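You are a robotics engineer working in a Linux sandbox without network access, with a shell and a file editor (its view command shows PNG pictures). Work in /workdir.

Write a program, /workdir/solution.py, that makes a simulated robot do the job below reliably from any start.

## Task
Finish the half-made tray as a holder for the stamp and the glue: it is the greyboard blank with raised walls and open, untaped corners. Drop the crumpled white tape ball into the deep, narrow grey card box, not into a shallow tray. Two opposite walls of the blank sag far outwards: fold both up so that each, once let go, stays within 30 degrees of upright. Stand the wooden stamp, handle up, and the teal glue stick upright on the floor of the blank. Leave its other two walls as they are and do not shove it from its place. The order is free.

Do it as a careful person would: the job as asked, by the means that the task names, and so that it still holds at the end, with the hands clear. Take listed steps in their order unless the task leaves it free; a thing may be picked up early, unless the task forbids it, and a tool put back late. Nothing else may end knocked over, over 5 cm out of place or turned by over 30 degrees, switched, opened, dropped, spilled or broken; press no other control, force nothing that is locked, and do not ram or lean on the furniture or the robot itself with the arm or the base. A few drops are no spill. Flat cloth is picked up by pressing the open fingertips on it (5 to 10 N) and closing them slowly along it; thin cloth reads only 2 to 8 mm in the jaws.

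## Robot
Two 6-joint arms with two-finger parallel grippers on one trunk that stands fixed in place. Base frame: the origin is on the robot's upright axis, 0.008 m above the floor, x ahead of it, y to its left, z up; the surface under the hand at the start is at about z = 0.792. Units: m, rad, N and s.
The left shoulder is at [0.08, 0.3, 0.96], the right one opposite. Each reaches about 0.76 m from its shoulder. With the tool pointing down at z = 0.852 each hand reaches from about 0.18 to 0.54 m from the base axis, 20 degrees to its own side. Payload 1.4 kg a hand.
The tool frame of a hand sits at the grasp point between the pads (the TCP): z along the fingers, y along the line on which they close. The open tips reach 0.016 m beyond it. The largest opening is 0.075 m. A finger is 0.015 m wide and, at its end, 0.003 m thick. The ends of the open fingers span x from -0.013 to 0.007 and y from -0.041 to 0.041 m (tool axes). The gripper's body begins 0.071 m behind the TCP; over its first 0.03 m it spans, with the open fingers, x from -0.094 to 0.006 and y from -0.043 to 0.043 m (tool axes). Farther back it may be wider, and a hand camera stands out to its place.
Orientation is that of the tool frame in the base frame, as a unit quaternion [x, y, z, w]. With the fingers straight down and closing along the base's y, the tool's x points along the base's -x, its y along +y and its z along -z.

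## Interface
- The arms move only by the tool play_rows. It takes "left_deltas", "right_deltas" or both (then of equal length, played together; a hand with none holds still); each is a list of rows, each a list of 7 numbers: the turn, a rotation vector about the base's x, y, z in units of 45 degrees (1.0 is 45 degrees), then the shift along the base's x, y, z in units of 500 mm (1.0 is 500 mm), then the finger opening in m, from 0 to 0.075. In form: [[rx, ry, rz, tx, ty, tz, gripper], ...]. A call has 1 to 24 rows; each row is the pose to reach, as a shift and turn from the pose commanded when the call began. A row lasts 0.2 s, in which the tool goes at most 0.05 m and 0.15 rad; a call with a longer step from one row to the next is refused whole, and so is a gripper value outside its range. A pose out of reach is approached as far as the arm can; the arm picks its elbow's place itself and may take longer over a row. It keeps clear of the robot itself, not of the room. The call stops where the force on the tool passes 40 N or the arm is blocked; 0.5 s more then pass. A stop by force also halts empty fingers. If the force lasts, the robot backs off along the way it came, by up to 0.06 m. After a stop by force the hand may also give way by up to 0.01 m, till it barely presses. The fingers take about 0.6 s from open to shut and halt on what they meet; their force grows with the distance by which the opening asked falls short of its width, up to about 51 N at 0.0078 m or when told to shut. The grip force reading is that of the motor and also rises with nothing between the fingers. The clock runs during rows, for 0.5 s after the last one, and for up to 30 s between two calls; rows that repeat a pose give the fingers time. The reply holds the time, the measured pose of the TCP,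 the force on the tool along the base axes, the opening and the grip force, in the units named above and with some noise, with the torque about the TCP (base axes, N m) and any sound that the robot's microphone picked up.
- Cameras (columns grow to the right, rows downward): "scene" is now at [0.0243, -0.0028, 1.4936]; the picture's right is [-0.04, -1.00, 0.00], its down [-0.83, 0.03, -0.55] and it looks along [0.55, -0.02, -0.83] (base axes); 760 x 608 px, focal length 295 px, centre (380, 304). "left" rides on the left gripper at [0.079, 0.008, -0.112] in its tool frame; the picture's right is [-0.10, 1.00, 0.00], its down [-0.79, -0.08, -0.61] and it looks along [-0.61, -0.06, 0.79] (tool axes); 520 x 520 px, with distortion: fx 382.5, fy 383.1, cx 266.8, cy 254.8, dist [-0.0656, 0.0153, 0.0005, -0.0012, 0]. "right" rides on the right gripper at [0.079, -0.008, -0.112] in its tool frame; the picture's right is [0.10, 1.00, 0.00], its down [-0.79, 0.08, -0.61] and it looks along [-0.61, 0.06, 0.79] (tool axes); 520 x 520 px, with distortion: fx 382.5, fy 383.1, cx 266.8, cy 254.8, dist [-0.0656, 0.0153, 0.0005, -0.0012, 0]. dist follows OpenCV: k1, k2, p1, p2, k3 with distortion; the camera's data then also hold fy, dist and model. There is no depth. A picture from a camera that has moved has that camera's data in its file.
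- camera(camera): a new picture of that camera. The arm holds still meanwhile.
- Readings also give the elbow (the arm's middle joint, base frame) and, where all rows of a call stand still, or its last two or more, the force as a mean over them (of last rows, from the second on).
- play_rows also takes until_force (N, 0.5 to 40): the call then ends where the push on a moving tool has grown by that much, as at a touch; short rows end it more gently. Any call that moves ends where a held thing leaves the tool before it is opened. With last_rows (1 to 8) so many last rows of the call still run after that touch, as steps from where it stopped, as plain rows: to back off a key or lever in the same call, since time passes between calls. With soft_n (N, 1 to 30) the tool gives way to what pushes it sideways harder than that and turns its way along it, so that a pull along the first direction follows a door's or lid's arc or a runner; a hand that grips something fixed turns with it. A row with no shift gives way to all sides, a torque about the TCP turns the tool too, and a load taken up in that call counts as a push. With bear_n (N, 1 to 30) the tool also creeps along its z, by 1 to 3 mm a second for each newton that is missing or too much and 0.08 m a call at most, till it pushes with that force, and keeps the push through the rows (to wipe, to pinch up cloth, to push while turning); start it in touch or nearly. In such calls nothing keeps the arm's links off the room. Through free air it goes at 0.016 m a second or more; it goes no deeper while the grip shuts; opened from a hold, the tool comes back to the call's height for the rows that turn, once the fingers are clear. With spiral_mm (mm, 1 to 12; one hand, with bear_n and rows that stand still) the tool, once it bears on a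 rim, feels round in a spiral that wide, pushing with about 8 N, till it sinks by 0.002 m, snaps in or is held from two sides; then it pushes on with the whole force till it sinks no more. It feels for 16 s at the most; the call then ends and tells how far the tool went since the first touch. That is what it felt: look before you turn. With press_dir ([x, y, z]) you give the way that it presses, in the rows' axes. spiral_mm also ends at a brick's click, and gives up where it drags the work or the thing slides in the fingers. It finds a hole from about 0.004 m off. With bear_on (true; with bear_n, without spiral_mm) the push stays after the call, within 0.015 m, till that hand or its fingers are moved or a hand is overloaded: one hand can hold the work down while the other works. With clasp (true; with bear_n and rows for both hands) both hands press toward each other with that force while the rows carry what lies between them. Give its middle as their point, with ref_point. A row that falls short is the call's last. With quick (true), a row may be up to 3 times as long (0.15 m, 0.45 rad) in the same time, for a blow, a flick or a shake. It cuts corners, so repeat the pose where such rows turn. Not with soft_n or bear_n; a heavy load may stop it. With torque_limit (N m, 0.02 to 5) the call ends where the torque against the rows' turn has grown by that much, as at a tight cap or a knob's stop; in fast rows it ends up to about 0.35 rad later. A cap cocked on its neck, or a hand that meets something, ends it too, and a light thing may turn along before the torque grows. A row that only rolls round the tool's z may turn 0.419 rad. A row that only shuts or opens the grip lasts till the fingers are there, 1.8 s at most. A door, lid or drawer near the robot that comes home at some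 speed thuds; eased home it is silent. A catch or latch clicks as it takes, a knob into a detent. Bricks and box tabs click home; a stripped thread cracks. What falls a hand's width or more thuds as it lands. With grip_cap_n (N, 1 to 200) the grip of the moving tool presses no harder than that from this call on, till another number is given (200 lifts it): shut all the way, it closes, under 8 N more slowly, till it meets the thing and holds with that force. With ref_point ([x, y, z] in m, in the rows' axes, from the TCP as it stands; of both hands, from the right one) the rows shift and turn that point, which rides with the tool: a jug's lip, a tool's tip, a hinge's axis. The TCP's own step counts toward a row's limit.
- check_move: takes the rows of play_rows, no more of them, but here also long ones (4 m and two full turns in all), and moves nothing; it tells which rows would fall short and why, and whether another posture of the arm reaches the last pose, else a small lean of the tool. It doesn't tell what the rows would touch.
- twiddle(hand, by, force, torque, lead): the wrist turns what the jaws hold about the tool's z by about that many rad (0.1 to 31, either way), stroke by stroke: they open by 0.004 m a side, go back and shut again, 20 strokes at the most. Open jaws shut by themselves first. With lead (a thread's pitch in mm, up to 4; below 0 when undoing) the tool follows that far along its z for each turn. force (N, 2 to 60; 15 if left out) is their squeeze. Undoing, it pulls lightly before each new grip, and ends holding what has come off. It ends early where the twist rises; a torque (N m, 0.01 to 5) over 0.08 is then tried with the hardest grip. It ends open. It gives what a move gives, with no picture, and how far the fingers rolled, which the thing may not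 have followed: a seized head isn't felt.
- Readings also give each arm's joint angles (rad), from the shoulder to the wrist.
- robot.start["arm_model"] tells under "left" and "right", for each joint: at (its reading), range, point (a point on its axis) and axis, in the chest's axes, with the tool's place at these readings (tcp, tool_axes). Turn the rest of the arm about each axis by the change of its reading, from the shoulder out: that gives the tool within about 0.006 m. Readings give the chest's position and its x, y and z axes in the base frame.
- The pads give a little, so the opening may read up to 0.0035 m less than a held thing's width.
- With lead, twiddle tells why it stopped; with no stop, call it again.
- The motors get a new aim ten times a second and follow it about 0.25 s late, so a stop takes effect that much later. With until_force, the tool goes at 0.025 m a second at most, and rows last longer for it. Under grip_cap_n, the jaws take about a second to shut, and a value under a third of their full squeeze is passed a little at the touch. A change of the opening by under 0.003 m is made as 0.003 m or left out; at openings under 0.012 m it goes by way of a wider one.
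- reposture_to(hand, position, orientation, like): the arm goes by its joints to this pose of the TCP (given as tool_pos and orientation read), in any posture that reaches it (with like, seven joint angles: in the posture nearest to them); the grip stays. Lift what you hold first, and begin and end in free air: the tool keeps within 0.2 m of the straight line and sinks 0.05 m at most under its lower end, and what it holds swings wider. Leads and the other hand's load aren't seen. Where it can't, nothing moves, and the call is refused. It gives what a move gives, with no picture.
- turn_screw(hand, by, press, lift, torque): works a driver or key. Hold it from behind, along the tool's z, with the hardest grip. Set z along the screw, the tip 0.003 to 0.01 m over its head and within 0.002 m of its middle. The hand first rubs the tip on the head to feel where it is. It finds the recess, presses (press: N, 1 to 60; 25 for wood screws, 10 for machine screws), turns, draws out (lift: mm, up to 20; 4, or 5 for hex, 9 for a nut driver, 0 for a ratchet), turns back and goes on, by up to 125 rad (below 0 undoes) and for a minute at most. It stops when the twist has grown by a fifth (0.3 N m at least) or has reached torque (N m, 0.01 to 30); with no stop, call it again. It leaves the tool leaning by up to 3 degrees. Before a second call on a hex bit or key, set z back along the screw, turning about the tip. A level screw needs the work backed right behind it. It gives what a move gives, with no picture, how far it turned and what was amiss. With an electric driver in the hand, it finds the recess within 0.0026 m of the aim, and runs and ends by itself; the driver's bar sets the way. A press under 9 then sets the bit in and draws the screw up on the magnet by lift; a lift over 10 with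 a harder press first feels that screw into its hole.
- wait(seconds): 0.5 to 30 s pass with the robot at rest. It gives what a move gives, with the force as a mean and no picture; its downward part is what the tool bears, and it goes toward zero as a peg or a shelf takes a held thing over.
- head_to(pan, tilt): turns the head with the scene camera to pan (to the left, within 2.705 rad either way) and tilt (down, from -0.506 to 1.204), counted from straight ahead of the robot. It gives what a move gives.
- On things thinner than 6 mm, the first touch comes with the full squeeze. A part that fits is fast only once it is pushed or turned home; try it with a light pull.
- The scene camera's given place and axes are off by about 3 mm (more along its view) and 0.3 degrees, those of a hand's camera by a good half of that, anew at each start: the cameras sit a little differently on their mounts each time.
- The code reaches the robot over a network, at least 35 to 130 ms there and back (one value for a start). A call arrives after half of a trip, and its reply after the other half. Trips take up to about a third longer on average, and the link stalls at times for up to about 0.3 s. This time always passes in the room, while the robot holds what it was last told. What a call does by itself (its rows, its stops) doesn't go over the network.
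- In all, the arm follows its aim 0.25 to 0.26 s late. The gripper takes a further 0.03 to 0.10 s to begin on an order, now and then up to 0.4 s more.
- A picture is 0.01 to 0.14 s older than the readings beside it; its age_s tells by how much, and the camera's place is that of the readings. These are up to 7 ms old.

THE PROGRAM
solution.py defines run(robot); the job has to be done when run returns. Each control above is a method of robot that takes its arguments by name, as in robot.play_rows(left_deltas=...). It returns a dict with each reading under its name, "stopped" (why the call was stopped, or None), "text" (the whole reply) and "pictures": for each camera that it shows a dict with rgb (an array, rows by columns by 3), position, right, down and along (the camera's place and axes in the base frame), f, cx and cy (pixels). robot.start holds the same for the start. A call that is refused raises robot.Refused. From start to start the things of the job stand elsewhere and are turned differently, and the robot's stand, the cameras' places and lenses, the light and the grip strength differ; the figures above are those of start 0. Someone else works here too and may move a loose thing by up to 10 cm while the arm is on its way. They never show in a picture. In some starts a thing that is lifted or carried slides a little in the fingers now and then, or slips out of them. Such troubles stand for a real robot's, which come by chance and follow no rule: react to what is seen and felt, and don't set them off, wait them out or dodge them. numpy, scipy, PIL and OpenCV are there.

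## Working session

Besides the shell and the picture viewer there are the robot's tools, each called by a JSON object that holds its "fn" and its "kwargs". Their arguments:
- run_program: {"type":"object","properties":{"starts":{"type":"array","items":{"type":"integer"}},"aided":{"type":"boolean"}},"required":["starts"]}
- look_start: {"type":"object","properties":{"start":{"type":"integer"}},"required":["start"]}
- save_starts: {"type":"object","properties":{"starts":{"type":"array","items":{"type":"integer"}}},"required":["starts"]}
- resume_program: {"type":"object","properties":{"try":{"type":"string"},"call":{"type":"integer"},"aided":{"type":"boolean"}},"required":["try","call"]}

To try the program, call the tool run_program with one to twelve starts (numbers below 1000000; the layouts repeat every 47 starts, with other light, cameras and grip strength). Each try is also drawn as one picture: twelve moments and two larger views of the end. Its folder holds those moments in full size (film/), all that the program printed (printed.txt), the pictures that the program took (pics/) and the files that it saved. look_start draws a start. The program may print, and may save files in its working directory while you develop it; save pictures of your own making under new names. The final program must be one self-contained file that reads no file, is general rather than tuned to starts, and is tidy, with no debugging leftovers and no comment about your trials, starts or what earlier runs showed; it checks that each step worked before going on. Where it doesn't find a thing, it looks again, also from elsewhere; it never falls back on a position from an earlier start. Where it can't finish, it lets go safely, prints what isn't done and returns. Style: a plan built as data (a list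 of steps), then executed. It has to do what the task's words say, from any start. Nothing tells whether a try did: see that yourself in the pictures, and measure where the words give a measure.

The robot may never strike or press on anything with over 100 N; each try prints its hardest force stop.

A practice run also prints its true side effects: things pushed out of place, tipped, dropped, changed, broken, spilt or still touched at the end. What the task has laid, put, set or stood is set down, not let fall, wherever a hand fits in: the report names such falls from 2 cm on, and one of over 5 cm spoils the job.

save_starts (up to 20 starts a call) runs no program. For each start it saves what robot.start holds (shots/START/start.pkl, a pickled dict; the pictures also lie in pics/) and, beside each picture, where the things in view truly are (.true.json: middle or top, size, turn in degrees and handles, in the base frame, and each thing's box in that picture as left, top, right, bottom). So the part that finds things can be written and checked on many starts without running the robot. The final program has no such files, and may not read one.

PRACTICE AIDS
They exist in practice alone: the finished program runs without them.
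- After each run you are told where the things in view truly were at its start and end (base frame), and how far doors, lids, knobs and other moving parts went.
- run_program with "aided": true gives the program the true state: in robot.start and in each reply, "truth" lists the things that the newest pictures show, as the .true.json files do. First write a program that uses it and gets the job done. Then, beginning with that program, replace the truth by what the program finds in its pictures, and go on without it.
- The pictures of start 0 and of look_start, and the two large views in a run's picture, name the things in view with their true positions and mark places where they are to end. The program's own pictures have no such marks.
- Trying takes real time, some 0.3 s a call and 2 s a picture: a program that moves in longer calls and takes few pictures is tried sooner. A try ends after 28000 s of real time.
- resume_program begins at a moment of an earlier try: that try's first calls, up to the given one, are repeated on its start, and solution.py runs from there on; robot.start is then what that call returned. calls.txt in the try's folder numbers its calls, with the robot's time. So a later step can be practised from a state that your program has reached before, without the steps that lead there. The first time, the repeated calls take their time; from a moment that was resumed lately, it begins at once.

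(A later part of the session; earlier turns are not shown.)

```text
truly, at the start (base frame, m): crumpled tape ball middle [0.641, 0.026, 0.823], turned -85.0 degrees; deep card box middle [0.662, 0.243, 0.829], turned 98.0 degrees; blank wall middle [0.643, -0.037, 0.811], turned to 39.2 degrees (shut 0.0, open 90.0); blank wall middle [0.636, 0.089, 0.811], turned to 39.2 degrees (shut 0.0, open 90.0); lot stamp middle [0.68, -0.155, 0.837], turned -66.0 degrees; greyboard blank middle [0.64, 0.026, 0.8], turned -87.0 degrees; glue stick middle [0.574, 0.109, 0.848], turned -151.0 degrees; cream card strip middle [0.561, 0.452, 0.8], turned -85.0 degrees; cream card strip middle [0.55, 0.476, 0.801], turned -85.0 degrees; white card strip middle [0.455, 0.58, 0.8], turned -85.0 degrees; cream card strip middle [0.619, 0.506, 0.8], turned -85.0 degrees; white card strip middle [0.574, 0.55, 0.801], turned -85.0 degrees; blank wall middle [0.585, 0.023, 0.817], turned to 73.1 degrees (shut 0.0, open 90.0); tape roll middle [0.734, -0.381, 0.872], turned to -0.0 degrees (shut 0.0, open 360.0); tape dispenser middle [0.736, -0.413, 0.847], turned -85.0 degrees; grey card tray middle [0.285, -0.575, 0.676], turned 17.0 degrees
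truly, at the end (base frame, m): crumpled tape ball middle [0.66, 0.242, 0.823], turned -73.0 degrees; deep card box middle [0.662, 0.243, 0.829], turned 98.0 degrees; blank wall middle [0.645, -0.028, 0.817], turned to 74.6 degrees (shut 0.0, open 90.0); blank wall middle [0.639, 0.08, 0.817], turned to 76.6 degrees (shut 0.0, open 90.0); lot stamp middle [0.64, -0.001, 0.838], turned 6.0 degrees; greyboard blank middle [0.642, 0.026, 0.8], turned -87.0 degrees; glue stick middle [0.621, 0.042, 0.849], turned -157.0 degrees; white card strip middle [0.455, 0.58, 0.8], turned -85.0 degrees; grey card tray middle [0.285, -0.575, 0.676], turned 17.0 degrees; grey card tray middle [0.156, -0.609, 0.655], turned 32.0 degrees; grey card tray middle [0.486, 0.657, 0.818], turned -177.0 degrees; grey card tray middle [0.221, -0.696, 0.664], turned -155.0 degrees; cream card strip middle [0.49, 0.662, 0.802], turned 166.0 degrees; cream card strip middle [0.55, 0.476, 0.801], turned -85.0 degrees; grey card tray middle [0.211, -0.579, 0.614], turned -48.0 degrees; grey card tray middle [0.309, -0.626, 0.63], turned 51.0 degrees
truly, parts that move: blank wall turns from 0 (shut) to 90 (open) degrees: 39.2 at the start, 38.6 to 39.2 on the way, 38.6 at the end; blank wall turns from 0 (shut) to 90 (open) degrees: 39.2 at the start, 38.5 to 39.2 on the way, 38.5 at the end; blank wall turns from 0 (shut) to 90 (open) degrees: 73.1 at the start, 73.1 to 73.3 on the way, 73.3 at the end; tape roll turns from 0 (shut) to 360 (open) degrees: -0 at the start, -0 to -0 on the way, -0 at the end; blank wall turns from 0 (shut) to 90 (open) degrees: 73.1 at the start, 73.1 to 73.3 on the way, 73.3 at the end; blank wall turns from 0 (shut) to 90 (open) degrees: 0 at the start, 0 to 0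 on the way, 0 at the end; blank wall turns from 0 (shut) to 90 (open) degrees: -0.1 at the start, -0.1 to -0.1 on the way, -0.1 at the end; blank wall turns from 0 (shut) to 90 (open) degrees: 0 at the start, 0 to 0 on the way, 0 at the end
Done: the tape ball is in the deep box
Done: the blank's right wall stays up
Done: the blank's left wall stays up
Done: the stamp stands in the blank
Done: the glue stick stands in the blank

start 310005: the program ran to its end; ended at 209 s after 118 calls; force stops 0; side effects: none; picture: runs/033_start310005/film.png
truly, at the start (base frame, m): crumpled tape ball middle [0.633, -0.109, 0.833], turned -95.0 degrees; deep card box middle [0.658, 0.095, 0.839], turned -38.0 degrees; blank wall middle [0.624, -0.171, 0.821], turned to 39.2 degrees (shut 0.0, open 90.0); blank wall middle [0.64, -0.047, 0.821], turned to 39.2 degrees (shut 0.0, open 90.0); lot stamp middle [0.72, -0.139, 0.846], turned -58.0 degrees; greyboard blank middle [0.632, -0.109, 0.81], turned -97.0 degrees; glue stick middle [0.694, -0.003, 0.857], turned 123.0 degrees; white card strip middle [0.551, 0.469, 0.809], turned -95.0 degrees; cream card strip middle [0.626, 0.35, 0.811], turned -95.0 degrees; cream card strip middle [0.633, 0.325, 0.809], turned -95.0 degrees; blank wall middle [0.578, -0.102, 0.826], turned to 73.1 degrees (shut 0.0, open 90.0); cream card strip middle [0.699, 0.367, 0.809], turned -95.0 degrees; grey card tray middle [0.595, 0.539, 0.827], turned 173.0 degrees; cream card strip middle [0.601, 0.543, 0.811], turned 156.0 degrees; tape roll middle [0.651, -0.526, 0.881], turned to -0.0 degrees (shut 0.0, open 360.0); blank wall middle [0.686, -0.116, 0.826], turned to 73.1 degrees (shut 0.0, open 90.0)
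truly, at the end (base frame, m): crumpled tape ball middle [0.667, 0.097, 0.833], turned -77.0 degrees; deep card box middle [0.657, 0.093, 0.839], turned -39.0 degrees; blank wall middle [0.627, -0.158, 0.827], turned to 76.8 degrees (shut 0.0, open 90.0); blank wall middle [0.641, -0.051, 0.827], turned to 75.8 degrees (shut 0.0, open 90.0); lot stamp middle [0.629, -0.12, 0.848], turned -14.0 degrees; greyboard blank middle [0.634, -0.105, 0.81], turned -98.0 degrees; glue stick middle [0.617, -0.082, 0.859], turned 100.0 degrees; grey card tray middle [0.175, -0.636, 0.685], turned 7.0 degrees; grey card tray middle [0.219, -0.716, 0.659], turned -104.0 degrees; grey card tray middle [0.188, -0.69, 0.64], turned 41.0 degrees; grey card tray middle [0.042, -0.646, 0.665], turned 22.0 degrees; white card strip middle [0.551, 0.469, 0.809], turned -95.0 degrees; grey card tray middle [0.101, -0.626, 0.624], turned -59.0 degrees; grey card tray middle [0.089, -0.743, 0.673], turned -165.0 degrees; grey card tray middle [0.204, -0.792, 0.694], turned -144.0 degrees; grey card tray middle [0.218, -0.682, 0.596], turned 61.0 degrees
truly, parts that move: blank wall turns from 0 (shut) to 90 (open) degrees: 39.2 at the start, 39 to 39.2 on the way, 39 at the end; blank wall turns from 0 (shut) to 90 (open) degrees: 39.2 at the start, 39 to 39.2 on the way, 39 at the end; blank wall turns from 0 (shut) to 90 (open) degrees: 73.1 at the start, 73.1 to 73.2 on the way, 73.2 at the end; tape roll turns from 0 (shut) to 360 (open) degrees: -0 at the start, -0 to -0 on the way, -0 at the end; blank wall turns from 0 (shut) to 90 (open) degrees: 73.1 at the start, 73.1 to 73.2 on the way, 73.2 at the end; blank wall turns from 0 (shut) to 90 (open) degrees: 0 at the start, 0 to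 0 on the way, 0 at the end; blank wall turns from 0 (shut) to 90 (open) degrees: -0.1 at the start, -0.1 to -0.1 on the way, -0.1 at the end; blank wall turns from 0 (shut) to 90 (open) degrees: 0 at the start, 0 to 0 on the way, 0 at the end
Done: the tape ball is in the deep box
Done: the blank's right wall stays up
Done: the blank's left wall stays up
Done: the stamp stands in the blank
Done: the glue stick stands in the blank

start 310006: the program ran to its end; ended at 237 s after 135 calls; force stops 0; side effects: none; picture: runs/033_start310006/film.png
truly, at the start (base frame, m): crumpled tape ball middle [0.605, -0.076, 0.826], turned -87.0 degrees; deep card box middle [0.702, 0.132, 0.832], turned -87.0 degrees; blank wall middle [0.605, -0.139, 0.814], turned to 39.2 degrees (shut 0.0, open 90.0); blank wall middle [0.604, -0.014, 0.814], turned to 39.2 degrees (shut 0.0, open 90.0); lot stamp middle [0.59, -0.264, 0.839], turned -124.0 degrees; greyboard blank middle [0.604, -0.077, 0.803], turned -89.0 degrees; glue stick middle [0.598, 0.107, 0.85], turned 155.0 degrees; cream card strip middle [0.535, 0.377, 0.804], turned -87.0 degrees; cream card strip middle [0.545, 0.353, 0.802], turned -87.0 degrees; white card strip middle [0.445, 0.485, 0.802], turned -87.0 degrees; white card strip middle [0.562, 0.45, 0.803], turned -87.0 degrees; blank wall middle [0.55, -0.077, 0.819], turned to 73.1 degrees (shut 0.0, open 90.0); grey card tray middle [0.479, 0.56, 0.82], turned -179.0 degrees; cream card strip middle [0.484, 0.565, 0.804], turned 164.0 degrees; tape roll middle [0.68, -0.487, 0.874], turned to -0.0 degrees (shut 0.0, open 360.0); blank wall middle [0.659, -0.076, 0.819], turned to 73.1 degrees (shut 0.0, open 90.0)
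truly, at the end (base frame, m): crumpled tape ball middle [0.705, 0.135, 0.826], turned -66.0 degrees; deep card box middle [0.702, 0.132, 0.832], turned -87.0 degrees; blank wall middle [0.607, -0.13, 0.82], turned to 75.8 degrees (shut 0.0, open 90.0); blank wall middle [0.608, -0.022, 0.82], turned to 76.0 degrees (shut 0.0, open 90.0); lot stamp middle [0.605, -0.093, 0.841], turned 179.0 degrees; greyboard blank middle [0.607, -0.076, 0.803], turned -91.0 degrees; glue stick middle [0.629, -0.052, 0.852], turned 151.0 degrees; white card strip middle [0.445, 0.485, 0.802], turned -87.0 degrees; grey card tray middle [0.479, 0.56, 0.82], turned -179.0 degrees; cream card strip middle [0.484, 0.565, 0.804], turned 164.0 degrees; grey card tray middle [0.022, -0.618, 0.668], turned -133.0 degrees; cream card strip middle [0.535, 0.377, 0.804], turned -87.0 degrees; grey card tray middle [0.224, -0.661, 0.678], turned 15.0 degrees; white card strip middle [0.497, 0.662, 0.812], turned -175.0 degrees; white card strip middle [0.497, 0.66, 0.808], turned -175.0 degrees; white card strip middle [0.562, 0.45, 0.803], turned -87.0 degrees
truly, parts that move: blank wall turns from 0 (shut) to 90 (open) degrees: 39.2 at the start, 39 to 39.2 on the way, 39 at the end; blank wall turns from 0 (shut) to 90 (open) degrees: 39.2 at the start, 38.8 to 39.2 on the way, 38.8 at the end; blank wall turns from 0 (shut) to 90 (open) degrees: 73.1 at the start, 73.1 to 73.2 on the way, 73.2 at the end; tape roll turns from 0 (shut) to 360 (open) degrees: -0 at the start, -0 to -0 on the way, -0 at the end; blank wall turns from 0 (shut) to 90 (open) degrees: 73.1 at the start, 73.1 to 73.2 on the way, 73.2 at the end; blank wall turns from 0 (shut) to 90 (open) degrees: 0 at the start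, 0 to 0 on the way, 0 at the end; blank wall turns from 0 (shut) to 90 (open) degrees: 0 at the start, 0 to 0 on the way, 0 at the end; blank wall turns from 0 (shut) to 90 (open) degrees: -0.1 at the start, -0.1 to -0.1 on the way, -0.1 at the end
Trouble: the glue is not in the fingers.
Done: the tape ball is in the deep box
Done: the blank's right wall stays up
Done: the blank's left wall stays up
Done: the stamp stands in the blank
Done: the glue stick stands in the blank

start 310007: the program ran to its end; ended at 224 s after 120 calls; force stops 0; side effects: none; picture: runs/033_start310007/film.png
truly, at the start (base frame, m): crumpled tape ball middle [0.6, -0.124, 0.82], turned -94.0 degrees; deep card box middle [0.644, 0.165, 0.826], turned -2.0 degrees; blank wall middle [0.593, -0.187, 0.808], turned to 39.2 degrees (shut 0.0, open 90.0); blank wall middle [0.605, -0.062, 0.808], turned to 39.2 degrees (shut 0.0, open 90.0); lot stamp middle [0.571, -0.235, 0.834], turned -43.0 degrees; greyboard blank middle [0.599, -0.125, 0.797], turned -96.0 degrees; glue stick middle [0.598, 0.068, 0.845], turned -91.0 degrees; cream card strip middle [0.579, 0.334, 0.798], turned -94.0 degrees; white card strip middle [0.5, 0.451, 0.797], turned -94.0 degrees; cream card strip middle [0.586, 0.309, 0.797], turned -94.0 degrees; blank wall middle [0.545, -0.119, 0.814], turned to 73.1 degrees (shut 0.0, open 90.0); white card strip middle [0.613, 0.404, 0.797], turned -94.0 degrees; cream card strip middle [0.651, 0.353, 0.797], turned -94.0 degrees; grey card tray middle [0.542, 0.522, 0.814], turned 174.0 degrees; cream card strip middle [0.548, 0.527, 0.799], turned 157.0 degrees; blank wall middle [0.654, -0.13, 0.814], turned to 73.1 degrees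 (shut 0.0, open 90.0)
truly, at the end (base frame, m): crumpled tape ball middle [0.657, 0.175, 0.82], turned -59.0 degrees; deep card box middle [0.644, 0.165, 0.826], turned -2.0 degrees; blank wall middle [0.592, -0.173, 0.814], turned to 74.8 degrees (shut 0.0, open 90.0); blank wall middle [0.604, -0.066, 0.814], turned to 77.1 degrees (shut 0.0, open 90.0); lot stamp middle [0.593, -0.149, 0.835], turned -6.0 degrees; greyboard blank middle [0.598, -0.119, 0.797], turned -96.0 degrees; glue stick middle [0.58, -0.097, 0.846], turned -104.0 degrees; grey card tray middle [0.158, -0.665, 0.673], turned 9.0 degrees; white card strip middle [0.5, 0.451, 0.797], turned -94.0 degrees; grey card tray middle [0.542, 0.522, 0.814], turned 174.0 degrees; cream card strip middle [0.548, 0.527, 0.799], turned 157.0 degrees; grey card tray middle [0.205, -0.744, 0.647], turned -102.0 degrees; grey card tray middle [0.174, -0.719, 0.627], turned 43.0 degrees; tape roll middle [0.631, -0.541, 0.868], turned to -0.0 degrees (shut 0.0, open 360.0); tape strip end middle [0.626, -0.622, 0.879], turned -94.0 degrees; grey card strip middle [0.571, 0.62, 0.812], turned -167.0 degrees
truly, parts that move: blank wall turns from 0 (shut) to 90 (open) degrees: 39.2 at the start, 38.5 to 39.2 on the way, 38.5 at the end; blank wall turns from 0 (shut) to 90 (open) degrees: 39.2 at the start, 38.5 to 39.2 on the way, 38.5 at the end; blank wall turns from 0 (shut) to 90 (open) degrees: 73.1 at the start, 73.1 to 73.2 on the way, 73.2 at the end; blank wall turns from 0 (shut) to 90 (open) degrees: 73.1 at the start, 73.1 to 73.3 on the way, 73.3 at the end; tape roll turns from 0 (shut) to 360 (open) degrees: -0 at the start, -0 to -0 on the way, -0 at the end; blank wall turns from 0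 (shut) to 90 (open) degrees: 0 at the start, 0 to 0 on the way, 0 at the end; blank wall turns from 0 (shut) to 90 (open) degrees: -0.1 at the start, -0.1 to -0.1 on the way, -0.1 at the end; blank wall turns from 0 (shut) to 90 (open) degrees: 0 at the start, 0 to 0 on the way, 0 at the end
Done: the tape ball is in the deep box
Done: the blank's right wall stays up
Done: the blank's left wall stays up
Done: the stamp stands in the blank
Done: the glue stick stands in the blank

start 310008: the program ran to its end; ended at 212 s after 122 calls; force stops 0; side effects: none; picture: runs/033_start310008/film.png
truly, at the start (base frame, m): crumpled tape ball middle [0.588, -0.126, 0.821], turned -93.0 degrees; deep card box middle [0.635, 0.019, 0.827], turned 70.0 degrees; blank wall middle [0.582, -0.189, 0.809], turned to 39.2 degrees (shut 0.0, open 90.0); blank wall middle [0.593, -0.064, 0.809], turned to 39.2 degrees (shut 0.0, open 90.0); lot stamp middle [0.558, -0.288, 0.835], turned -58.0 degrees; greyboard blank middle [0.587, -0.126, 0.798], turned -95.0 degrees; glue stick middle [0.701, 0.103, 0.846], turned -79.0 degrees; cream card strip middle [0.565, 0.332, 0.799], turned -93.0 degrees; white card strip middle [0.486, 0.449, 0.798], turned -93.0 degrees; cream card strip middle [0.572, 0.307, 0.798], turned -93.0 degrees; blank wall middle [0.533, -0.121, 0.815], turned to 73.1 degrees (shut 0.0, open 90.0); white card strip middle [0.599, 0.402, 0.799], turned -93.0 degrees; cream card strip middle [0.637, 0.352, 0.798], turned -93.0 degrees; grey card tray middle [0.527, 0.52, 0.816], turned 175.0 degrees; cream card strip middle [0.533, 0.525, 0.8], turned 158.0 degrees; blank wall middle [0.642, -0.131, 0.815], turned to 73.1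 degrees (shut 0.0, open 90.0)
truly, at the end (base frame, m): crumpled tape ball middle [0.647, 0.024, 0.821], turned -106.0 degrees; deep card box middle [0.635, 0.019, 0.827], turned 70.0 degrees; blank wall middle [0.583, -0.18, 0.815], turned to 75.0 degrees (shut 0.0, open 90.0); blank wall middle [0.594, -0.072, 0.815], turned to 76.2 degrees (shut 0.0, open 90.0); lot stamp middle [0.581, -0.157, 0.836], turned -3.0 degrees; greyboard blank middle [0.588, -0.126, 0.798], turned -96.0 degrees; glue stick middle [0.613, -0.108, 0.847], turned -96.0 degrees; white card strip middle [0.486, 0.449, 0.798], turned -93.0 degrees; grey card tray middle [0.527, 0.52, 0.816], turned 175.0 degrees; grey card tray middle [0.149, -0.669, 0.674], turned 9.0 degrees; cream card strip middle [0.533, 0.525, 0.8], turned 158.0 degrees; grey card tray middle [-0.047, -0.605, 0.663], turned -138.0 degrees; grey card strip middle [0.556, 0.618, 0.814], turned -167.0 degrees; white card strip middle [0.557, 0.626, 0.817], turned -174.0 degrees; white card strip middle [0.556, 0.62, 0.808], turned 180.0 degrees; white card strip middle [0.556, 0.618, 0.804], turned 179.0 degrees
truly, parts that move: blank wall turns from 0 (shut) to 90 (open) degrees: 39.2 at the start, 38 to 39.2 on the way, 38 at the end; blank wall turns from 0 (shut) to 90 (open) degrees: 39.2 at the start, 38 to 39.2 on the way, 39 at the end; blank wall turns from 0 (shut) to 90 (open) degrees: 73.1 at the start, 73.1 to 73.2 on the way, 73.2 at the end; blank wall turns from 0 (shut) to 90 (open) degrees: 73.1 at the start, 73.1 to 73.2 on the way, 73.2 at the end; tape roll turns from 0 (shut) to 360 (open) degrees: -0 at the start, -0 to -0 on the way, -0 at the end; blank wall turns from 0 (shut) to 90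 (open) degrees: 0 at the start, 0 to 0 on the way, 0 at the end; blank wall turns from 0 (shut) to 90 (open) degrees: -0.1 at the start, -0.1 to -0.1 on the way, -0.1 at the end; blank wall turns from 0 (shut) to 90 (open) degrees: 0 at the start, 0 to 0 on the way, 0 at the end
Done: the tape ball is in the deep box
Done: the blank's right wall stays up
Done: the blank's left wall stays up
Done: the stamp stands in the blank
Done: the glue stick stands in the blank

start 310009: the program ran to its end; ended at 206 s after 117 calls; force stops 0; side effects: none; picture: runs/033_start310009/film.png
truly, at the start (base frame, m): crumpled tape ball middle [0.6, -0.081, 0.815], turned -94.0 degrees; deep card box middle [0.651, 0.187, 0.821], turned -76.0 degrees; blank wall middle [0.592, -0.143, 0.803], turned to 39.2 degrees (shut 0.0, open 90.0); blank wall middle [0.605, -0.018, 0.803], turned to 39.2 degrees (shut 0.0, open 90.0); lot stamp middle [0.735, -0.224, 0.829], turned -113.0 degrees; greyboard blank middle [0.599, -0.081, 0.792], turned -96.0 degrees; glue stick middle [0.54, 0.071, 0.84], turned -62.0 degrees; cream card strip middle [0.579, 0.378, 0.793], turned -94.0 degrees; cream card strip middle [0.587, 0.353, 0.792], turned -94.0 degrees; white card strip middle [0.502, 0.495, 0.792], turned -94.0 degrees; blank wall middle [0.544, -0.075, 0.809], turned to 73.1 degrees (shut 0.0, open 90.0); cream card strip middle [0.652, 0.397, 0.792], turned -94.0 degrees; tape roll middle [0.629, -0.497, 0.863], turned to -0.0 degrees (shut 0.0, open 360.0); grey card tray middle [0.544, 0.566, 0.809], turned 174.0 degrees; cream card strip middle [0.549, 0.571, 0.794], turned 157.0 degrees; tape dispenser middle [0.627, -0.529, 0.838], turned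 -94.0 degrees
truly, at the end (base frame, m): crumpled tape ball middle [0.652, 0.193, 0.815], turned -72.0 degrees; deep card box middle [0.651, 0.187, 0.821], turned -76.0 degrees; blank wall middle [0.593, -0.132, 0.809], turned to 75.2 degrees (shut 0.0, open 90.0); blank wall middle [0.604, -0.025, 0.809], turned to 76.8 degrees (shut 0.0, open 90.0); lot stamp middle [0.571, -0.089, 0.83], turned -97.0 degrees; greyboard blank middle [0.599, -0.078, 0.792], turned -96.0 degrees; glue stick middle [0.624, -0.106, 0.841], turned -99.0 degrees; grey card tray middle [0.156, -0.62, 0.668], turned 8.0 degrees; white card strip middle [0.502, 0.495, 0.792], turned -94.0 degrees; grey card tray middle [0.202, -0.699, 0.642], turned -102.0 degrees; tape roll middle [0.629, -0.497, 0.863], turned to -0.0 degrees (shut 0.0, open 360.0); grey card tray middle [0.171, -0.674, 0.622], turned 42.0 degrees; tape strip end middle [0.624, -0.578, 0.874], turned -94.0 degrees; tape strip middle [0.622, -0.608, 0.874], turned -94.0 degrees; tape dispenser middle [0.627, -0.529, 0.838], turned -94.0 degrees; grey card tray middle [0.544, 0.566, 0.809], turned 174.0 degrees
truly, parts that move: blank wall turns from 0 (shut) to 90 (open) degrees: 39.2 at the start, 38.3 to 39.2 on the way, 38.3 at the end; blank wall turns from 0 (shut) to 90 (open) degrees: 39.2 at the start, 39.2 to 39.2 on the way, 39.2 at the end; blank wall turns from 0 (shut) to 90 (open) degrees: 73.1 at the start, 73.1 to 73.3 on the way, 73.3 at the end; tape roll turns from 0 (shut) to 360 (open) degrees: -0 at the start, -0 to -0 on the way, -0 at the end; blank wall turns from 0 (shut) to 90 (open) degrees: 73.1 at the start, 73.1 to 73.6 on the way, 73.6 at the end; blank wall turns from 0 (shut) to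 90 (open) degrees: 0 at the start, 0 to 0 on the way, 0 at the end; blank wall turns from 0 (shut) to 90 (open) degrees: 0 at the start, 0 to 0 on the way, 0 at the end; blank wall turns from 0 (shut) to 90 (open) degrees: -0.1 at the start, -0.1 to -0.1 on the way, -0.1 at the end
Done: the tape ball is in the deep box
Done: the blank's right wall stays up
Done: the blank's left wall stays up
Done: the stamp stands in the blank
Done: the glue stick stands in the blank

start 310010: the program ran to its end; ended at 202 s after 115 calls; force stops 0; side effects: none; picture: runs/033_start310010/film.png
truly, at the start (base frame, m): crumpled tape ball middle [0.588, -0.12, 0.82], turned -95.0 degrees; deep card box middle [0.662, 0.04, 0.826], turned 102.0 degrees; blank wall middle [0.579, -0.183, 0.808], turned to 39.2 degrees (shut 0.0, open 90.0); blank wall middle [0.594, -0.058, 0.808], turned to 39.2 degrees (shut 0.0, open 90.0); lot stamp middle [0.715, -0.277, 0.834], turned -164.0 degrees; greyboard blank middle [0.587, -0.12, 0.797], turned -97.0 degrees; glue stick middle [0.562, 0.036, 0.845], turned -133.0 degrees; cream card strip middle [0.576, 0.339, 0.798], turned -95.0 degrees; white card strip middle [0.501, 0.457, 0.797], turned -95.0 degrees; cream card strip middle [0.583, 0.313, 0.797], turned -95.0 degrees; blank wall middle [0.532, -0.114, 0.814], turned to 73.1 degrees (shut 0.0, open 90.0); white card strip middle [0.613, 0.407, 0.797], turned -95.0 degrees; cream card strip middle [0.649, 0.356, 0.797], turned -95.0 degrees; grey card tray middle [0.544, 0.527, 0.814], turned 173.0 degrees; cream card strip middle [0.549, 0.532, 0.799], turned 156.0 degrees; blank wall middle [0.641, -0.127, 0.814], turned to 73.1 degrees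 (shut 0.0, open 90.0)
truly, at the end (base frame, m): crumpled tape ball middle [0.67, 0.047, 0.82], turned -81.0 degrees; deep card box middle [0.662, 0.04, 0.826], turned 102.0 degrees; blank wall middle [0.583, -0.172, 0.814], turned to 75.7 degrees (shut 0.0, open 90.0); blank wall middle [0.594, -0.065, 0.814], turned to 76.2 degrees (shut 0.0, open 90.0); lot stamp middle [0.581, -0.144, 0.835], turned 174.0 degrees; greyboard blank middle [0.589, -0.119, 0.797], turned -96.0 degrees; glue stick middle [0.622, -0.096, 0.846], turned -147.0 degrees; grey card tray middle [0.134, -0.651, 0.673], turned 7.0 degrees; white card strip middle [0.501, 0.457, 0.797], turned -95.0 degrees; grey card tray middle [0.544, 0.527, 0.814], turned 173.0 degrees; cream card strip middle [0.549, 0.532, 0.799], turned 156.0 degrees; grey card tray middle [0.179, -0.731, 0.647], turned -103.0 degrees; grey card tray middle [0.148, -0.706, 0.627], turned 41.0 degrees; grey card tray middle [0.001, -0.663, 0.652], turned 22.0 degrees; grey card strip middle [0.575, 0.625, 0.812], turned -169.0 degrees; grey card tray middle [0.165, -0.807, 0.681], turned -144.0 degrees
truly, parts that move: blank wall turns from 0 (shut) to 90 (open) degrees: 39.2 at the start, 39 to 39.2 on the way, 39 at the end; blank wall turns from 0 (shut) to 90 (open) degrees: 39.2 at the start, 39 to 39.2 on the way, 39 at the end; blank wall turns from 0 (shut) to 90 (open) degrees: 73.1 at the start, 73.1 to 73.1 on the way, 73.1 at the end; blank wall turns from 0 (shut) to 90 (open) degrees: 73.1 at the start, 73.1 to 73.1 on the way, 73.1 at the end; tape roll turns from 0 (shut) to 360 (open) degrees: -0 at the start, -0 to -0 on the way, -0 at the end; blank wall turns from 0 (shut) to 90 (open) degrees: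 0 at the start, 0 to 0 on the way, 0 at the end; blank wall turns from 0 (shut) to 90 (open) degrees: -0.1 at the start, -0.1 to -0.1 on the way, -0.1 at the end; blank wall turns from 0 (shut) to 90 (open) degrees: 0 at the start, 0 to 0 on the way, 0 at the end
Done: the tape ball is in the deep box
Done: the blank's right wall stays up
Done: the blank's left wall stays up
Done: the stamp stands in the blank
Done: the glue stick stands in the blank

start 310011: the program ran to its end; ended at 242 s after 140 calls; force stops 0; side effects: none; picture: runs/033_start310011/film.png
truly, at the start (base frame, m): crumpled tape ball middle [0.621, -0.125, 0.832], turned -94.0 degrees; deep card box middle [0.732, 0.073, 0.838], turned 94.0 degrees; blank wall middle [0.614, -0.187, 0.82], turned to 39.2 degrees (shut 0.0, open 90.0); blank wall middle [0.626, -0.062, 0.82], turned to 39.2 degrees (shut 0.0, open 90.0); lot stamp middle [0.694, -0.316, 0.846], turned 120.0 degrees; greyboard blank middle [0.62, -0.125, 0.809], turned -96.0 degrees; glue stick middle [0.606, 0.072, 0.857], turned -106.0 degrees; white card strip middle [0.522, 0.451, 0.809], turned -94.0 degrees; cream card strip middle [0.6, 0.334, 0.81], turned -94.0 degrees; cream card strip middle [0.607, 0.309, 0.809], turned -94.0 degrees; blank wall middle [0.565, -0.119, 0.826], turned to 73.1 degrees (shut 0.0, open 90.0); white card strip middle [0.635, 0.404, 0.81], turned -94.0 degrees; grey card tray middle [0.563, 0.522, 0.826], turned 174.0 degrees; cream card strip middle [0.672, 0.353, 0.809], turned -94.0 degrees; cream card strip middle [0.569, 0.526, 0.811], turned 157.0 degrees; blank wall middle [0.674, -0.13, 0.826], turned to 73.1 degrees (shut 0.0, open 90.0)
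truly, at the end (base frame, m): crumpled tape ball middle [0.738, 0.063, 0.832], turned -97.0 degrees; deep card box middle [0.729, 0.073, 0.838], turned 92.0 degrees; blank wall middle [0.615, -0.174, 0.826], turned to 75.8 degrees (shut 0.0, open 90.0); blank wall middle [0.627, -0.067, 0.826], turned to 76.2 degrees (shut 0.0, open 90.0); lot stamp middle [0.616, -0.148, 0.847], turned 175.0 degrees; greyboard blank middle [0.621, -0.121, 0.809], turned -96.0 degrees; glue stick middle [0.602, -0.1, 0.858], turned -124.0 degrees; grey card tray middle [0.179, -0.665, 0.685], turned 8.0 degrees; white card strip middle [0.522, 0.451, 0.809], turned -94.0 degrees; grey card tray middle [-0.017, -0.6, 0.674], turned -139.0 degrees; grey card tray middle [0.563, 0.522, 0.826], turned 174.0 degrees; grey card tray middle [0.046, -0.679, 0.664], turned 24.0 degrees; cream card strip middle [0.569, 0.526, 0.811], turned 157.0 degrees; grey card tray middle [0.194, -0.719, 0.639], turned 43.0 degrees; grey card tray middle [0.225, -0.744, 0.659], turned -102.0 degrees; grey card tray middle [0.096, -0.775, 0.673], turned -163.0 degrees
truly, parts that move: blank wall turns from 0 (shut) to 90 (open) degrees: 39.2 at the start, 39 to 39.2 on the way, 39 at the end; blank wall turns from 0 (shut) to 90 (open) degrees: 39.2 at the start, 38.7 to 39.2 on the way, 38.7 at the end; blank wall turns from 0 (shut) to 90 (open) degrees: 73.1 at the start, 73.1 to 73.2 on the way, 73.2 at the end; blank wall turns from 0 (shut) to 90 (open) degrees: 73.1 at the start, 73.1 to 73.6 on the way, 73.6 at the end; tape roll turns from 0 (shut) to 360 (open) degrees: -0 at the start, -0 to -0 on the way, -0 at the end; blank wall turns from 0 (shut) to 90 (open) degrees: 0 at the start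, 0 to 0 on the way, 0 at the end; blank wall turns from 0 (shut) to 90 (open) degrees: -0.1 at the start, -0.1 to -0.1 on the way, -0.1 at the end; blank wall turns from 0 (shut) to 90 (open) degrees: 0 at the start, 0 to 0 on the way, 0 at the end
Done: the tape ball is in the deep box
Done: the blank's right wall stays up
Done: the blank's left wall stays up
Done: the stamp stands in the blank
Done: the glue stick stands in the blank

start 310012: the program ran to its end; ended at 206 s after 118 calls; force stops 0; side effects: none; picture: runs/033_start310012/film.png
truly, at the start (base frame, m): crumpled tape ball middle [0.567, -0.045, 0.822], turned -86.0 degrees; deep card box middle [0.6, 0.114, 0.829], turned 71.0 degrees; blank wall middle [0.568, -0.107, 0.81], turned to 39.2 degrees (shut 0.0, open 90.0); blank wall middle [0.563, 0.018, 0.81], turned to 39.2 degrees (shut 0.0, open 90.0); lot stamp middle [0.708, -0.087, 0.836], turned -135.0 degrees; greyboard blank middle [0.566, -0.045, 0.799], turned -88.0 degrees; glue stick middle [0.566, 0.239, 0.847], turned -166.0 degrees; cream card strip middle [0.493, 0.383, 0.799], turned -86.0 degrees; cream card strip middle [0.482, 0.407, 0.8], turned -86.0 degrees; white card strip middle [0.507, 0.48, 0.8], turned -86.0 degrees; white card strip middle [0.388, 0.511, 0.799], turned -86.0 degrees; blank wall middle [0.511, -0.047, 0.816], turned to 73.1 degrees (shut 0.0, open 90.0); grey card tray middle [0.42, 0.588, 0.817], turned -178.0 degrees; tape roll middle [0.655, -0.453, 0.871], turned to -0.0 degrees (shut 0.0, open 360.0); tape dispenser middle [0.657, -0.484, 0.846], turned -86.0 degrees; grey card tray middle [0.722, 0.308, 0.819], turned -113.0 degrees
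truly, at the end (base frame, m): crumpled tape ball middle [0.597, 0.115, 0.822], turned -75.0 degrees; deep card box middle [0.6, 0.114, 0.829], turned 71.0 degrees; blank wall middle [0.571, -0.098, 0.817], turned to 76.0 degrees (shut 0.0, open 90.0); blank wall middle [0.565, 0.009, 0.817], turned to 76.1 degrees (shut 0.0, open 90.0); lot stamp middle [0.563, -0.071, 0.838], turned -178.0 degrees; greyboard blank middle [0.568, -0.045, 0.799], turned -87.0 degrees; glue stick middle [0.549, -0.024, 0.849], turned 178.0 degrees; white card strip middle [0.388, 0.511, 0.799], turned -86.0 degrees; grey card tray middle [0.42, 0.588, 0.817], turned -178.0 degrees; cream card strip middle [0.424, 0.593, 0.801], turned 165.0 degrees; grey card strip middle [0.435, 0.689, 0.815], turned -159.0 degrees; cream card strip middle [0.482, 0.407, 0.8], turned -86.0 degrees; white card strip middle [0.435, 0.697, 0.818], turned -166.0 degrees; white card strip middle [0.435, 0.69, 0.809], turned -173.0 degrees; white card strip middle [0.435, 0.688, 0.805], turned -173.0 degrees; white card strip middle [0.435, 0.699, 0.816], turned -172.0 degrees
truly, parts that move: blank wall turns from 0 (shut) to 90 (open) degrees: 39.2 at the start, 37.5 to 39.2 on the way, 37.5 at the end; blank wall turns from 0 (shut) to 90 (open) degrees: 39.2 at the start, 38.9 to 39.2 on the way, 38.9 at the end; blank wall turns from 0 (shut) to 90 (open) degrees: 73.1 at the start, 73.1 to 73.2 on the way, 73.2 at the end; tape roll turns from 0 (shut) to 360 (open) degrees: -0 at the start, -0 to -0 on the way, -0 at the end; blank wall turns from 0 (shut) to 90 (open) degrees: 73.1 at the start, 73.1 to 73.2 on the way, 73.2 at the end; blank wall turns from 0 (shut) to 90 (open) degrees: 0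 at the start, 0 to 0 on the way, 0 at the end; blank wall turns from 0 (shut) to 90 (open) degrees: 0 at the start, 0 to 0 on the way, 0 at the end; blank wall turns from 0 (shut) to 90 (open) degrees: -0.1 at the start, -0.1 to -0.1 on the way, -0.1 at the end
Done: the tape ball is in the deep box
Done: the blank's right wall stays up
Done: the blank's left wall stays up
Done: the stamp stands in the blank
Done: the glue stick stands in the blank
```

```bash
cd /workdir && ls -la solution.py && ls runs | tail -14 && ls runs/033_start310006 runs/033_start310006/pics && cat runs/033_start310006/printed.txt && cut -c1-200 runs/033_start310006/calls.txt | tail -90
```

```text
-rw-r--r-- 1 agent agent 72520 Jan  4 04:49 solution.py
032_start200025
032_start200026
033_start310001
033_start310002
033_start310003
033_start310004
033_start310005
033_start310006
033_start310007
033_start310008
033_start310009
033_start310010
033_start310011
033_start310012
runs/033_start310006:
calls.txt
film
film.png
pics
printed.txt
solution.py

runs/033_start310006/pics:
000_left.json
000_left.png
000_right.json
000_right.png
000_scene.json
000_scene.png
006_scene.json
006_scene.png
009_left.json
009_left.png
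011_left.json
011_left.png
014_left.json
014_left.png
023_left.json
023_left.png
025_left.json
025_left.png
027_left.json
027_left.png
031_left.json
031_left.png
036_left.json
036_left.png
038_scene.json
038_scene.png
041_right.json
041_right.png
043_right.json
043_right.png
045_right.json
045_right.png
062_right.json
062_right.png
065_scene.json
065_scene.png
067_right.json
067_right.png
070_right.json
070_right.png
087_right.json
087_right.png
090_scene.json
090_scene.png
092_right.json
092_right.png
095_right.json
095_right.png
103_right.json
103_right.png
106_right.json
106_right.png
108_right.json
108_right.png
111_right.json
111_right.png
116_right.json
116_right.png
118_scene.json
118_scene.png
120_left.json
120_left.png
122_left.json
122_left.png
128_left.json
128_left.png
133_scene.json
133_scene.png
135_right.json
135_right.png
137_right.json
137_right.png
145_right.json
145_right.png
148_right.json
148_right.png
150_right.json
150_right.png
153_right.json
153_right.png
157_right.json
157_right.png
160_scene.json
160_scene.png
Trouble: the glue is not in the fingers.
Done: the tape ball is in the deep box
Done: the blank's right wall stays up
Done: the blank's left wall stays up
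Done: the stamp stands in the blank
Done: the glue stick stands in the blank
46 91.5 s play_rows
47 92.3 s play_rows
48 93.5 s play_rows
49 94.7 s play_rows
50 96.3 s play_rows
51 96.4 s camera
52 101.4 s play_rows
53 101.5 s camera
54 106.8 s play_rows
55 106.8 s camera
56 108.6 s play_rows
57 108.7 s camera
58 110.0 s play_rows
59 111.6 s play_rows
60 112.6 s play_rows
61 113.8 s play_rows
62 114.6 s play_rows
63 115.5 s play_rows
64 117.5 s play_rows
65 118.5 s play_rows
66 120.0 s play_rows
67 120.8 s play_rows
68 121.6 s play_rows
69 123.2 s play_rows
70 124.4 s play_rows
71 125.7 s play_rows
72 125.8 s camera
73 131.1 s play_rows
74 131.1 s camera
75 137.4 s play_rows
76 137.4 s camera
77 140.5 s play_rows
78 140.6 s camera
79 142.3 s play_rows
80 143.1 s play_rows
81 143.9 s play_rows
82 146.9 s play_rows
83 148.2 s play_rows
84 153.1 s play_rows
85 153.2 s camera
86 156.0 s play_rows
87 156.1 s camera
88 157.4 s play_rows
89 157.5 s camera
90 158.8 s play_rows
91 160.2 s play_rows
92 160.4 s camera
93 162.3 s play_rows
94 163.7 s play_rows
95 164.9 s play_rows
96 165.1 s camera
97 170.2 s play_rows
98 170.2 s camera
99 175.2 s play_rows
100 175.2 s camera
101 177.4 s play_rows
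102 177.5 s camera
103 179.3 s play_rows
104 183.1 s play_rows
105 184.5 s play_rows
106 187.3 s play_rows
107 187.4 s camera
108 191.7 s play_rows
109 192.7 s play_rows
110 196.7 s play_rows
111 196.8 s camera
112 203.8 s play_rows
113 203.9 s camera
114 206.3 s play_rows
115 206.4 s camera
116 208.1 s play_rows
117 209.0 s play_rows
118 209.8 s play_rows
119 213.4 s play_rows
120 214.8 s play_rows
121 217.9 s play_rows
122 218.0 s camera
123 222.6 s play_rows
124 222.7 s camera
125 224.2 s play_rows
126 224.3 s camera
127 225.7 s play_rows
128 227.1 s play_rows
129 227.2 s camera
130 228.8 s play_rows
131 230.2 s play_rows
132 231.8 s play_rows
133 231.9 s camera
134 237.1 s play_rows
135 237.2 s camera
```

View /workdir/runs/033_start310006/film.png

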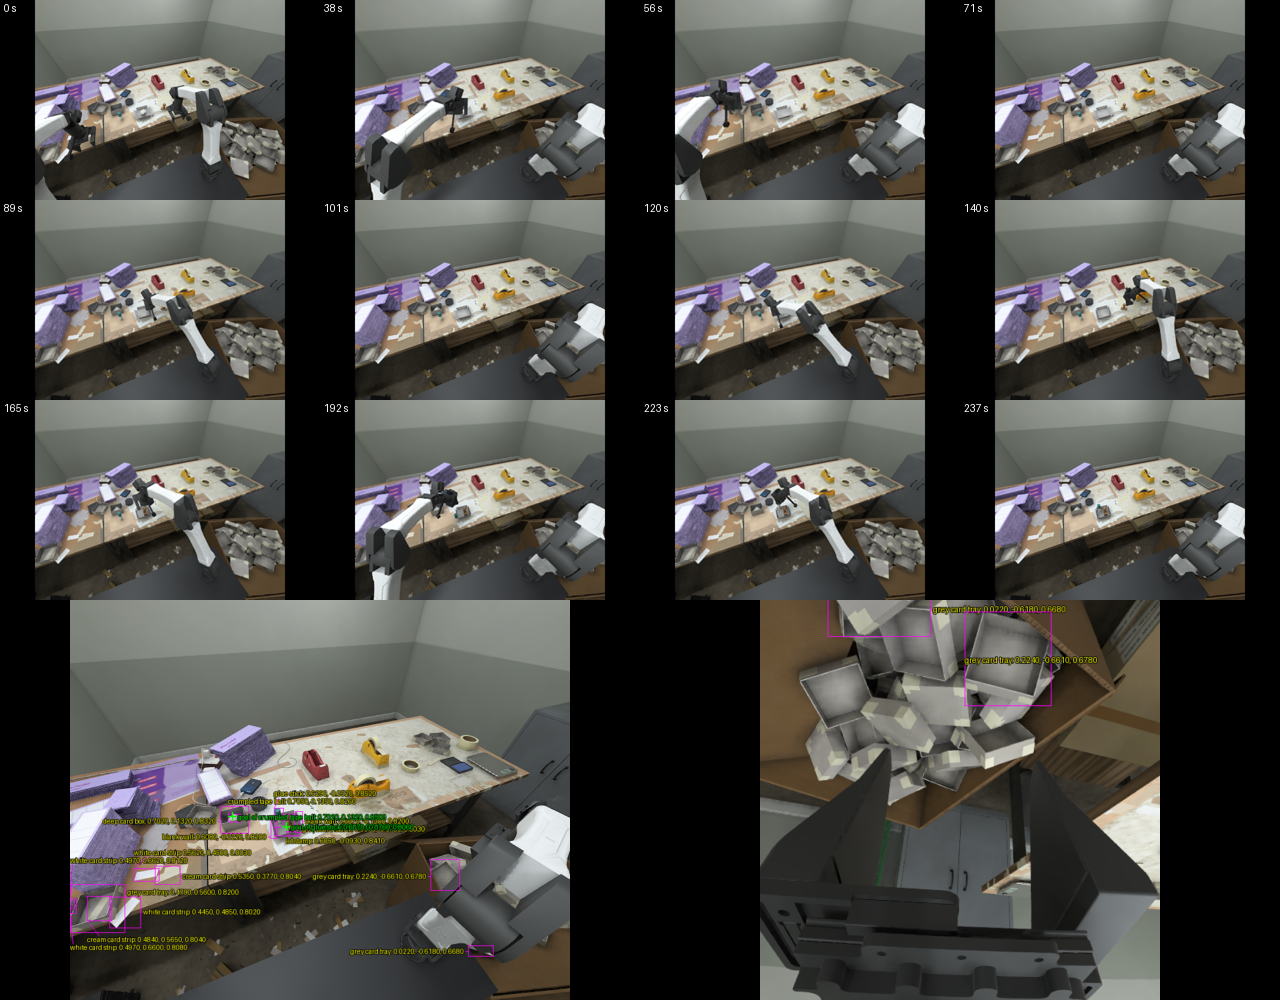

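```bash
cd /workdir && cmp solution.py runs/033_start310006/solution.py && echo same && python3 -c "
from PIL import Image, ImageDraw
d='runs/033_start310006/pics/'
names=['118_scene','120_left','122_left','128_left','133_scene','135_right']
W=Image.new('RGB',(1560,1040))
for i,n in enumerate(names):
    im=Image.open(d+n+'.png').convert('RGB')
    if 'scene' in n: im=im.crop((220,250,400,430)).resize((520,520),Image.LANCZOS)
    ImageDraw.Draw(im).text((5,5),n,fill=(255,255,0))
    W.paste(im,((i%3)*520,(i//3)*520))
W.save('/tmp/inc.png')
"; for s in runs/033_*; do echo $s $(wc -l < $s/calls.txt) $(grep -c Done $s/printed.txt) $(grep -v Done $s/printed.txt); done; ls runs/033_start310011/pics | grep png | tr '\n' ' '; grep -n "not in the fingers" -B25 -A5 solution.py | sed -n 1,120p
```

```text
same
runs/033_start310001 117 5
runs/033_start310002 121 5
runs/033_start310003 119 5
runs/033_start310004 138 5
runs/033_start310005 118 5
runs/033_start310006 135 5 Trouble: the glue is not in the fingers.
runs/033_start310007 120 5
runs/033_start310008 122 5
runs/033_start310009 117 5
runs/033_start310010 115 5
runs/033_start310011 140 5
runs/033_start310012 118 5
000_left.png 000_right.png 000_scene.png 006_scene.png 009_right.png 011_right.png 014_right.png 016_right.png 023_right.png 025_right.png 028_right.png 036_scene.png 039_left.png 041_left.png 044_left.png 050_left.png 053_left.png 055_left.png 058_left.png 063_left.png 066_scene.png 068_right.png 071_right.png 088_right.png 091_scene.png 093_right.png 095_right.png 111_right.png 114_scene.png 116_right.png 118_right.png 127_right.png 129_right.png 131_right.png 134_right.png 139_right.png 141_scene.png 143_left.png 145_left.png 151_left.png 153_left.png 155_left.png 159_left.png 163_left.png 165_scene.png 803-                self.follow([self.reach(goal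)], STEADY)
804-
805-    def withdraw(self):
806-        """Draw back along the fingers."""
807-        self.follow(self.nearly(line(self.pose, self.pose @ BACK)[1:]), STEADY)
808-
809-    def lower(self, way):
810-        """Go down by that much, or until something is touched."""
811-        postures = self.nearly(line(self.pose, pose(-Z * way) @ self.pose, SLOW))
812-        self.play(np.c_[postures, np.full(len(postures), self.jaws)], until_force=15)
813-
814-    def grip(self, opening, force=None):
815-        options = {"grip_cap_n": force} if force else {}
816-        self.play(np.array([np.r_[self.aim, opening]] * 2), **options)
817-
818-    def part_with(self):
819-        """The held thing, which from now on is taken to rest under the hand."""
820-        thing, self.held = self.held, None
821-        thing.pose = pose(np.r_[thing.middle[:2], place(thing.came_from)[2]])
822-        return thing
823-
824-    def check_hold(self):
825-        if self.held and self.opening < 7 * MM:
826-            thing = self.part_with()
827-            thing.seen = False
828:            raise Trouble(f"the {thing.name} is not in the fingers")
829-
830-    def take(self, thing):
831-        self.grip(0, thing.squeeze)
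832-        thing.came_from, grasp = thing.pose, inv(thing.pose) @ self.pose
833-        self.held, self.grasp = thing, grasp @ pose(Y * carried(inv(grasp), Z * thing.hold)[0])
```

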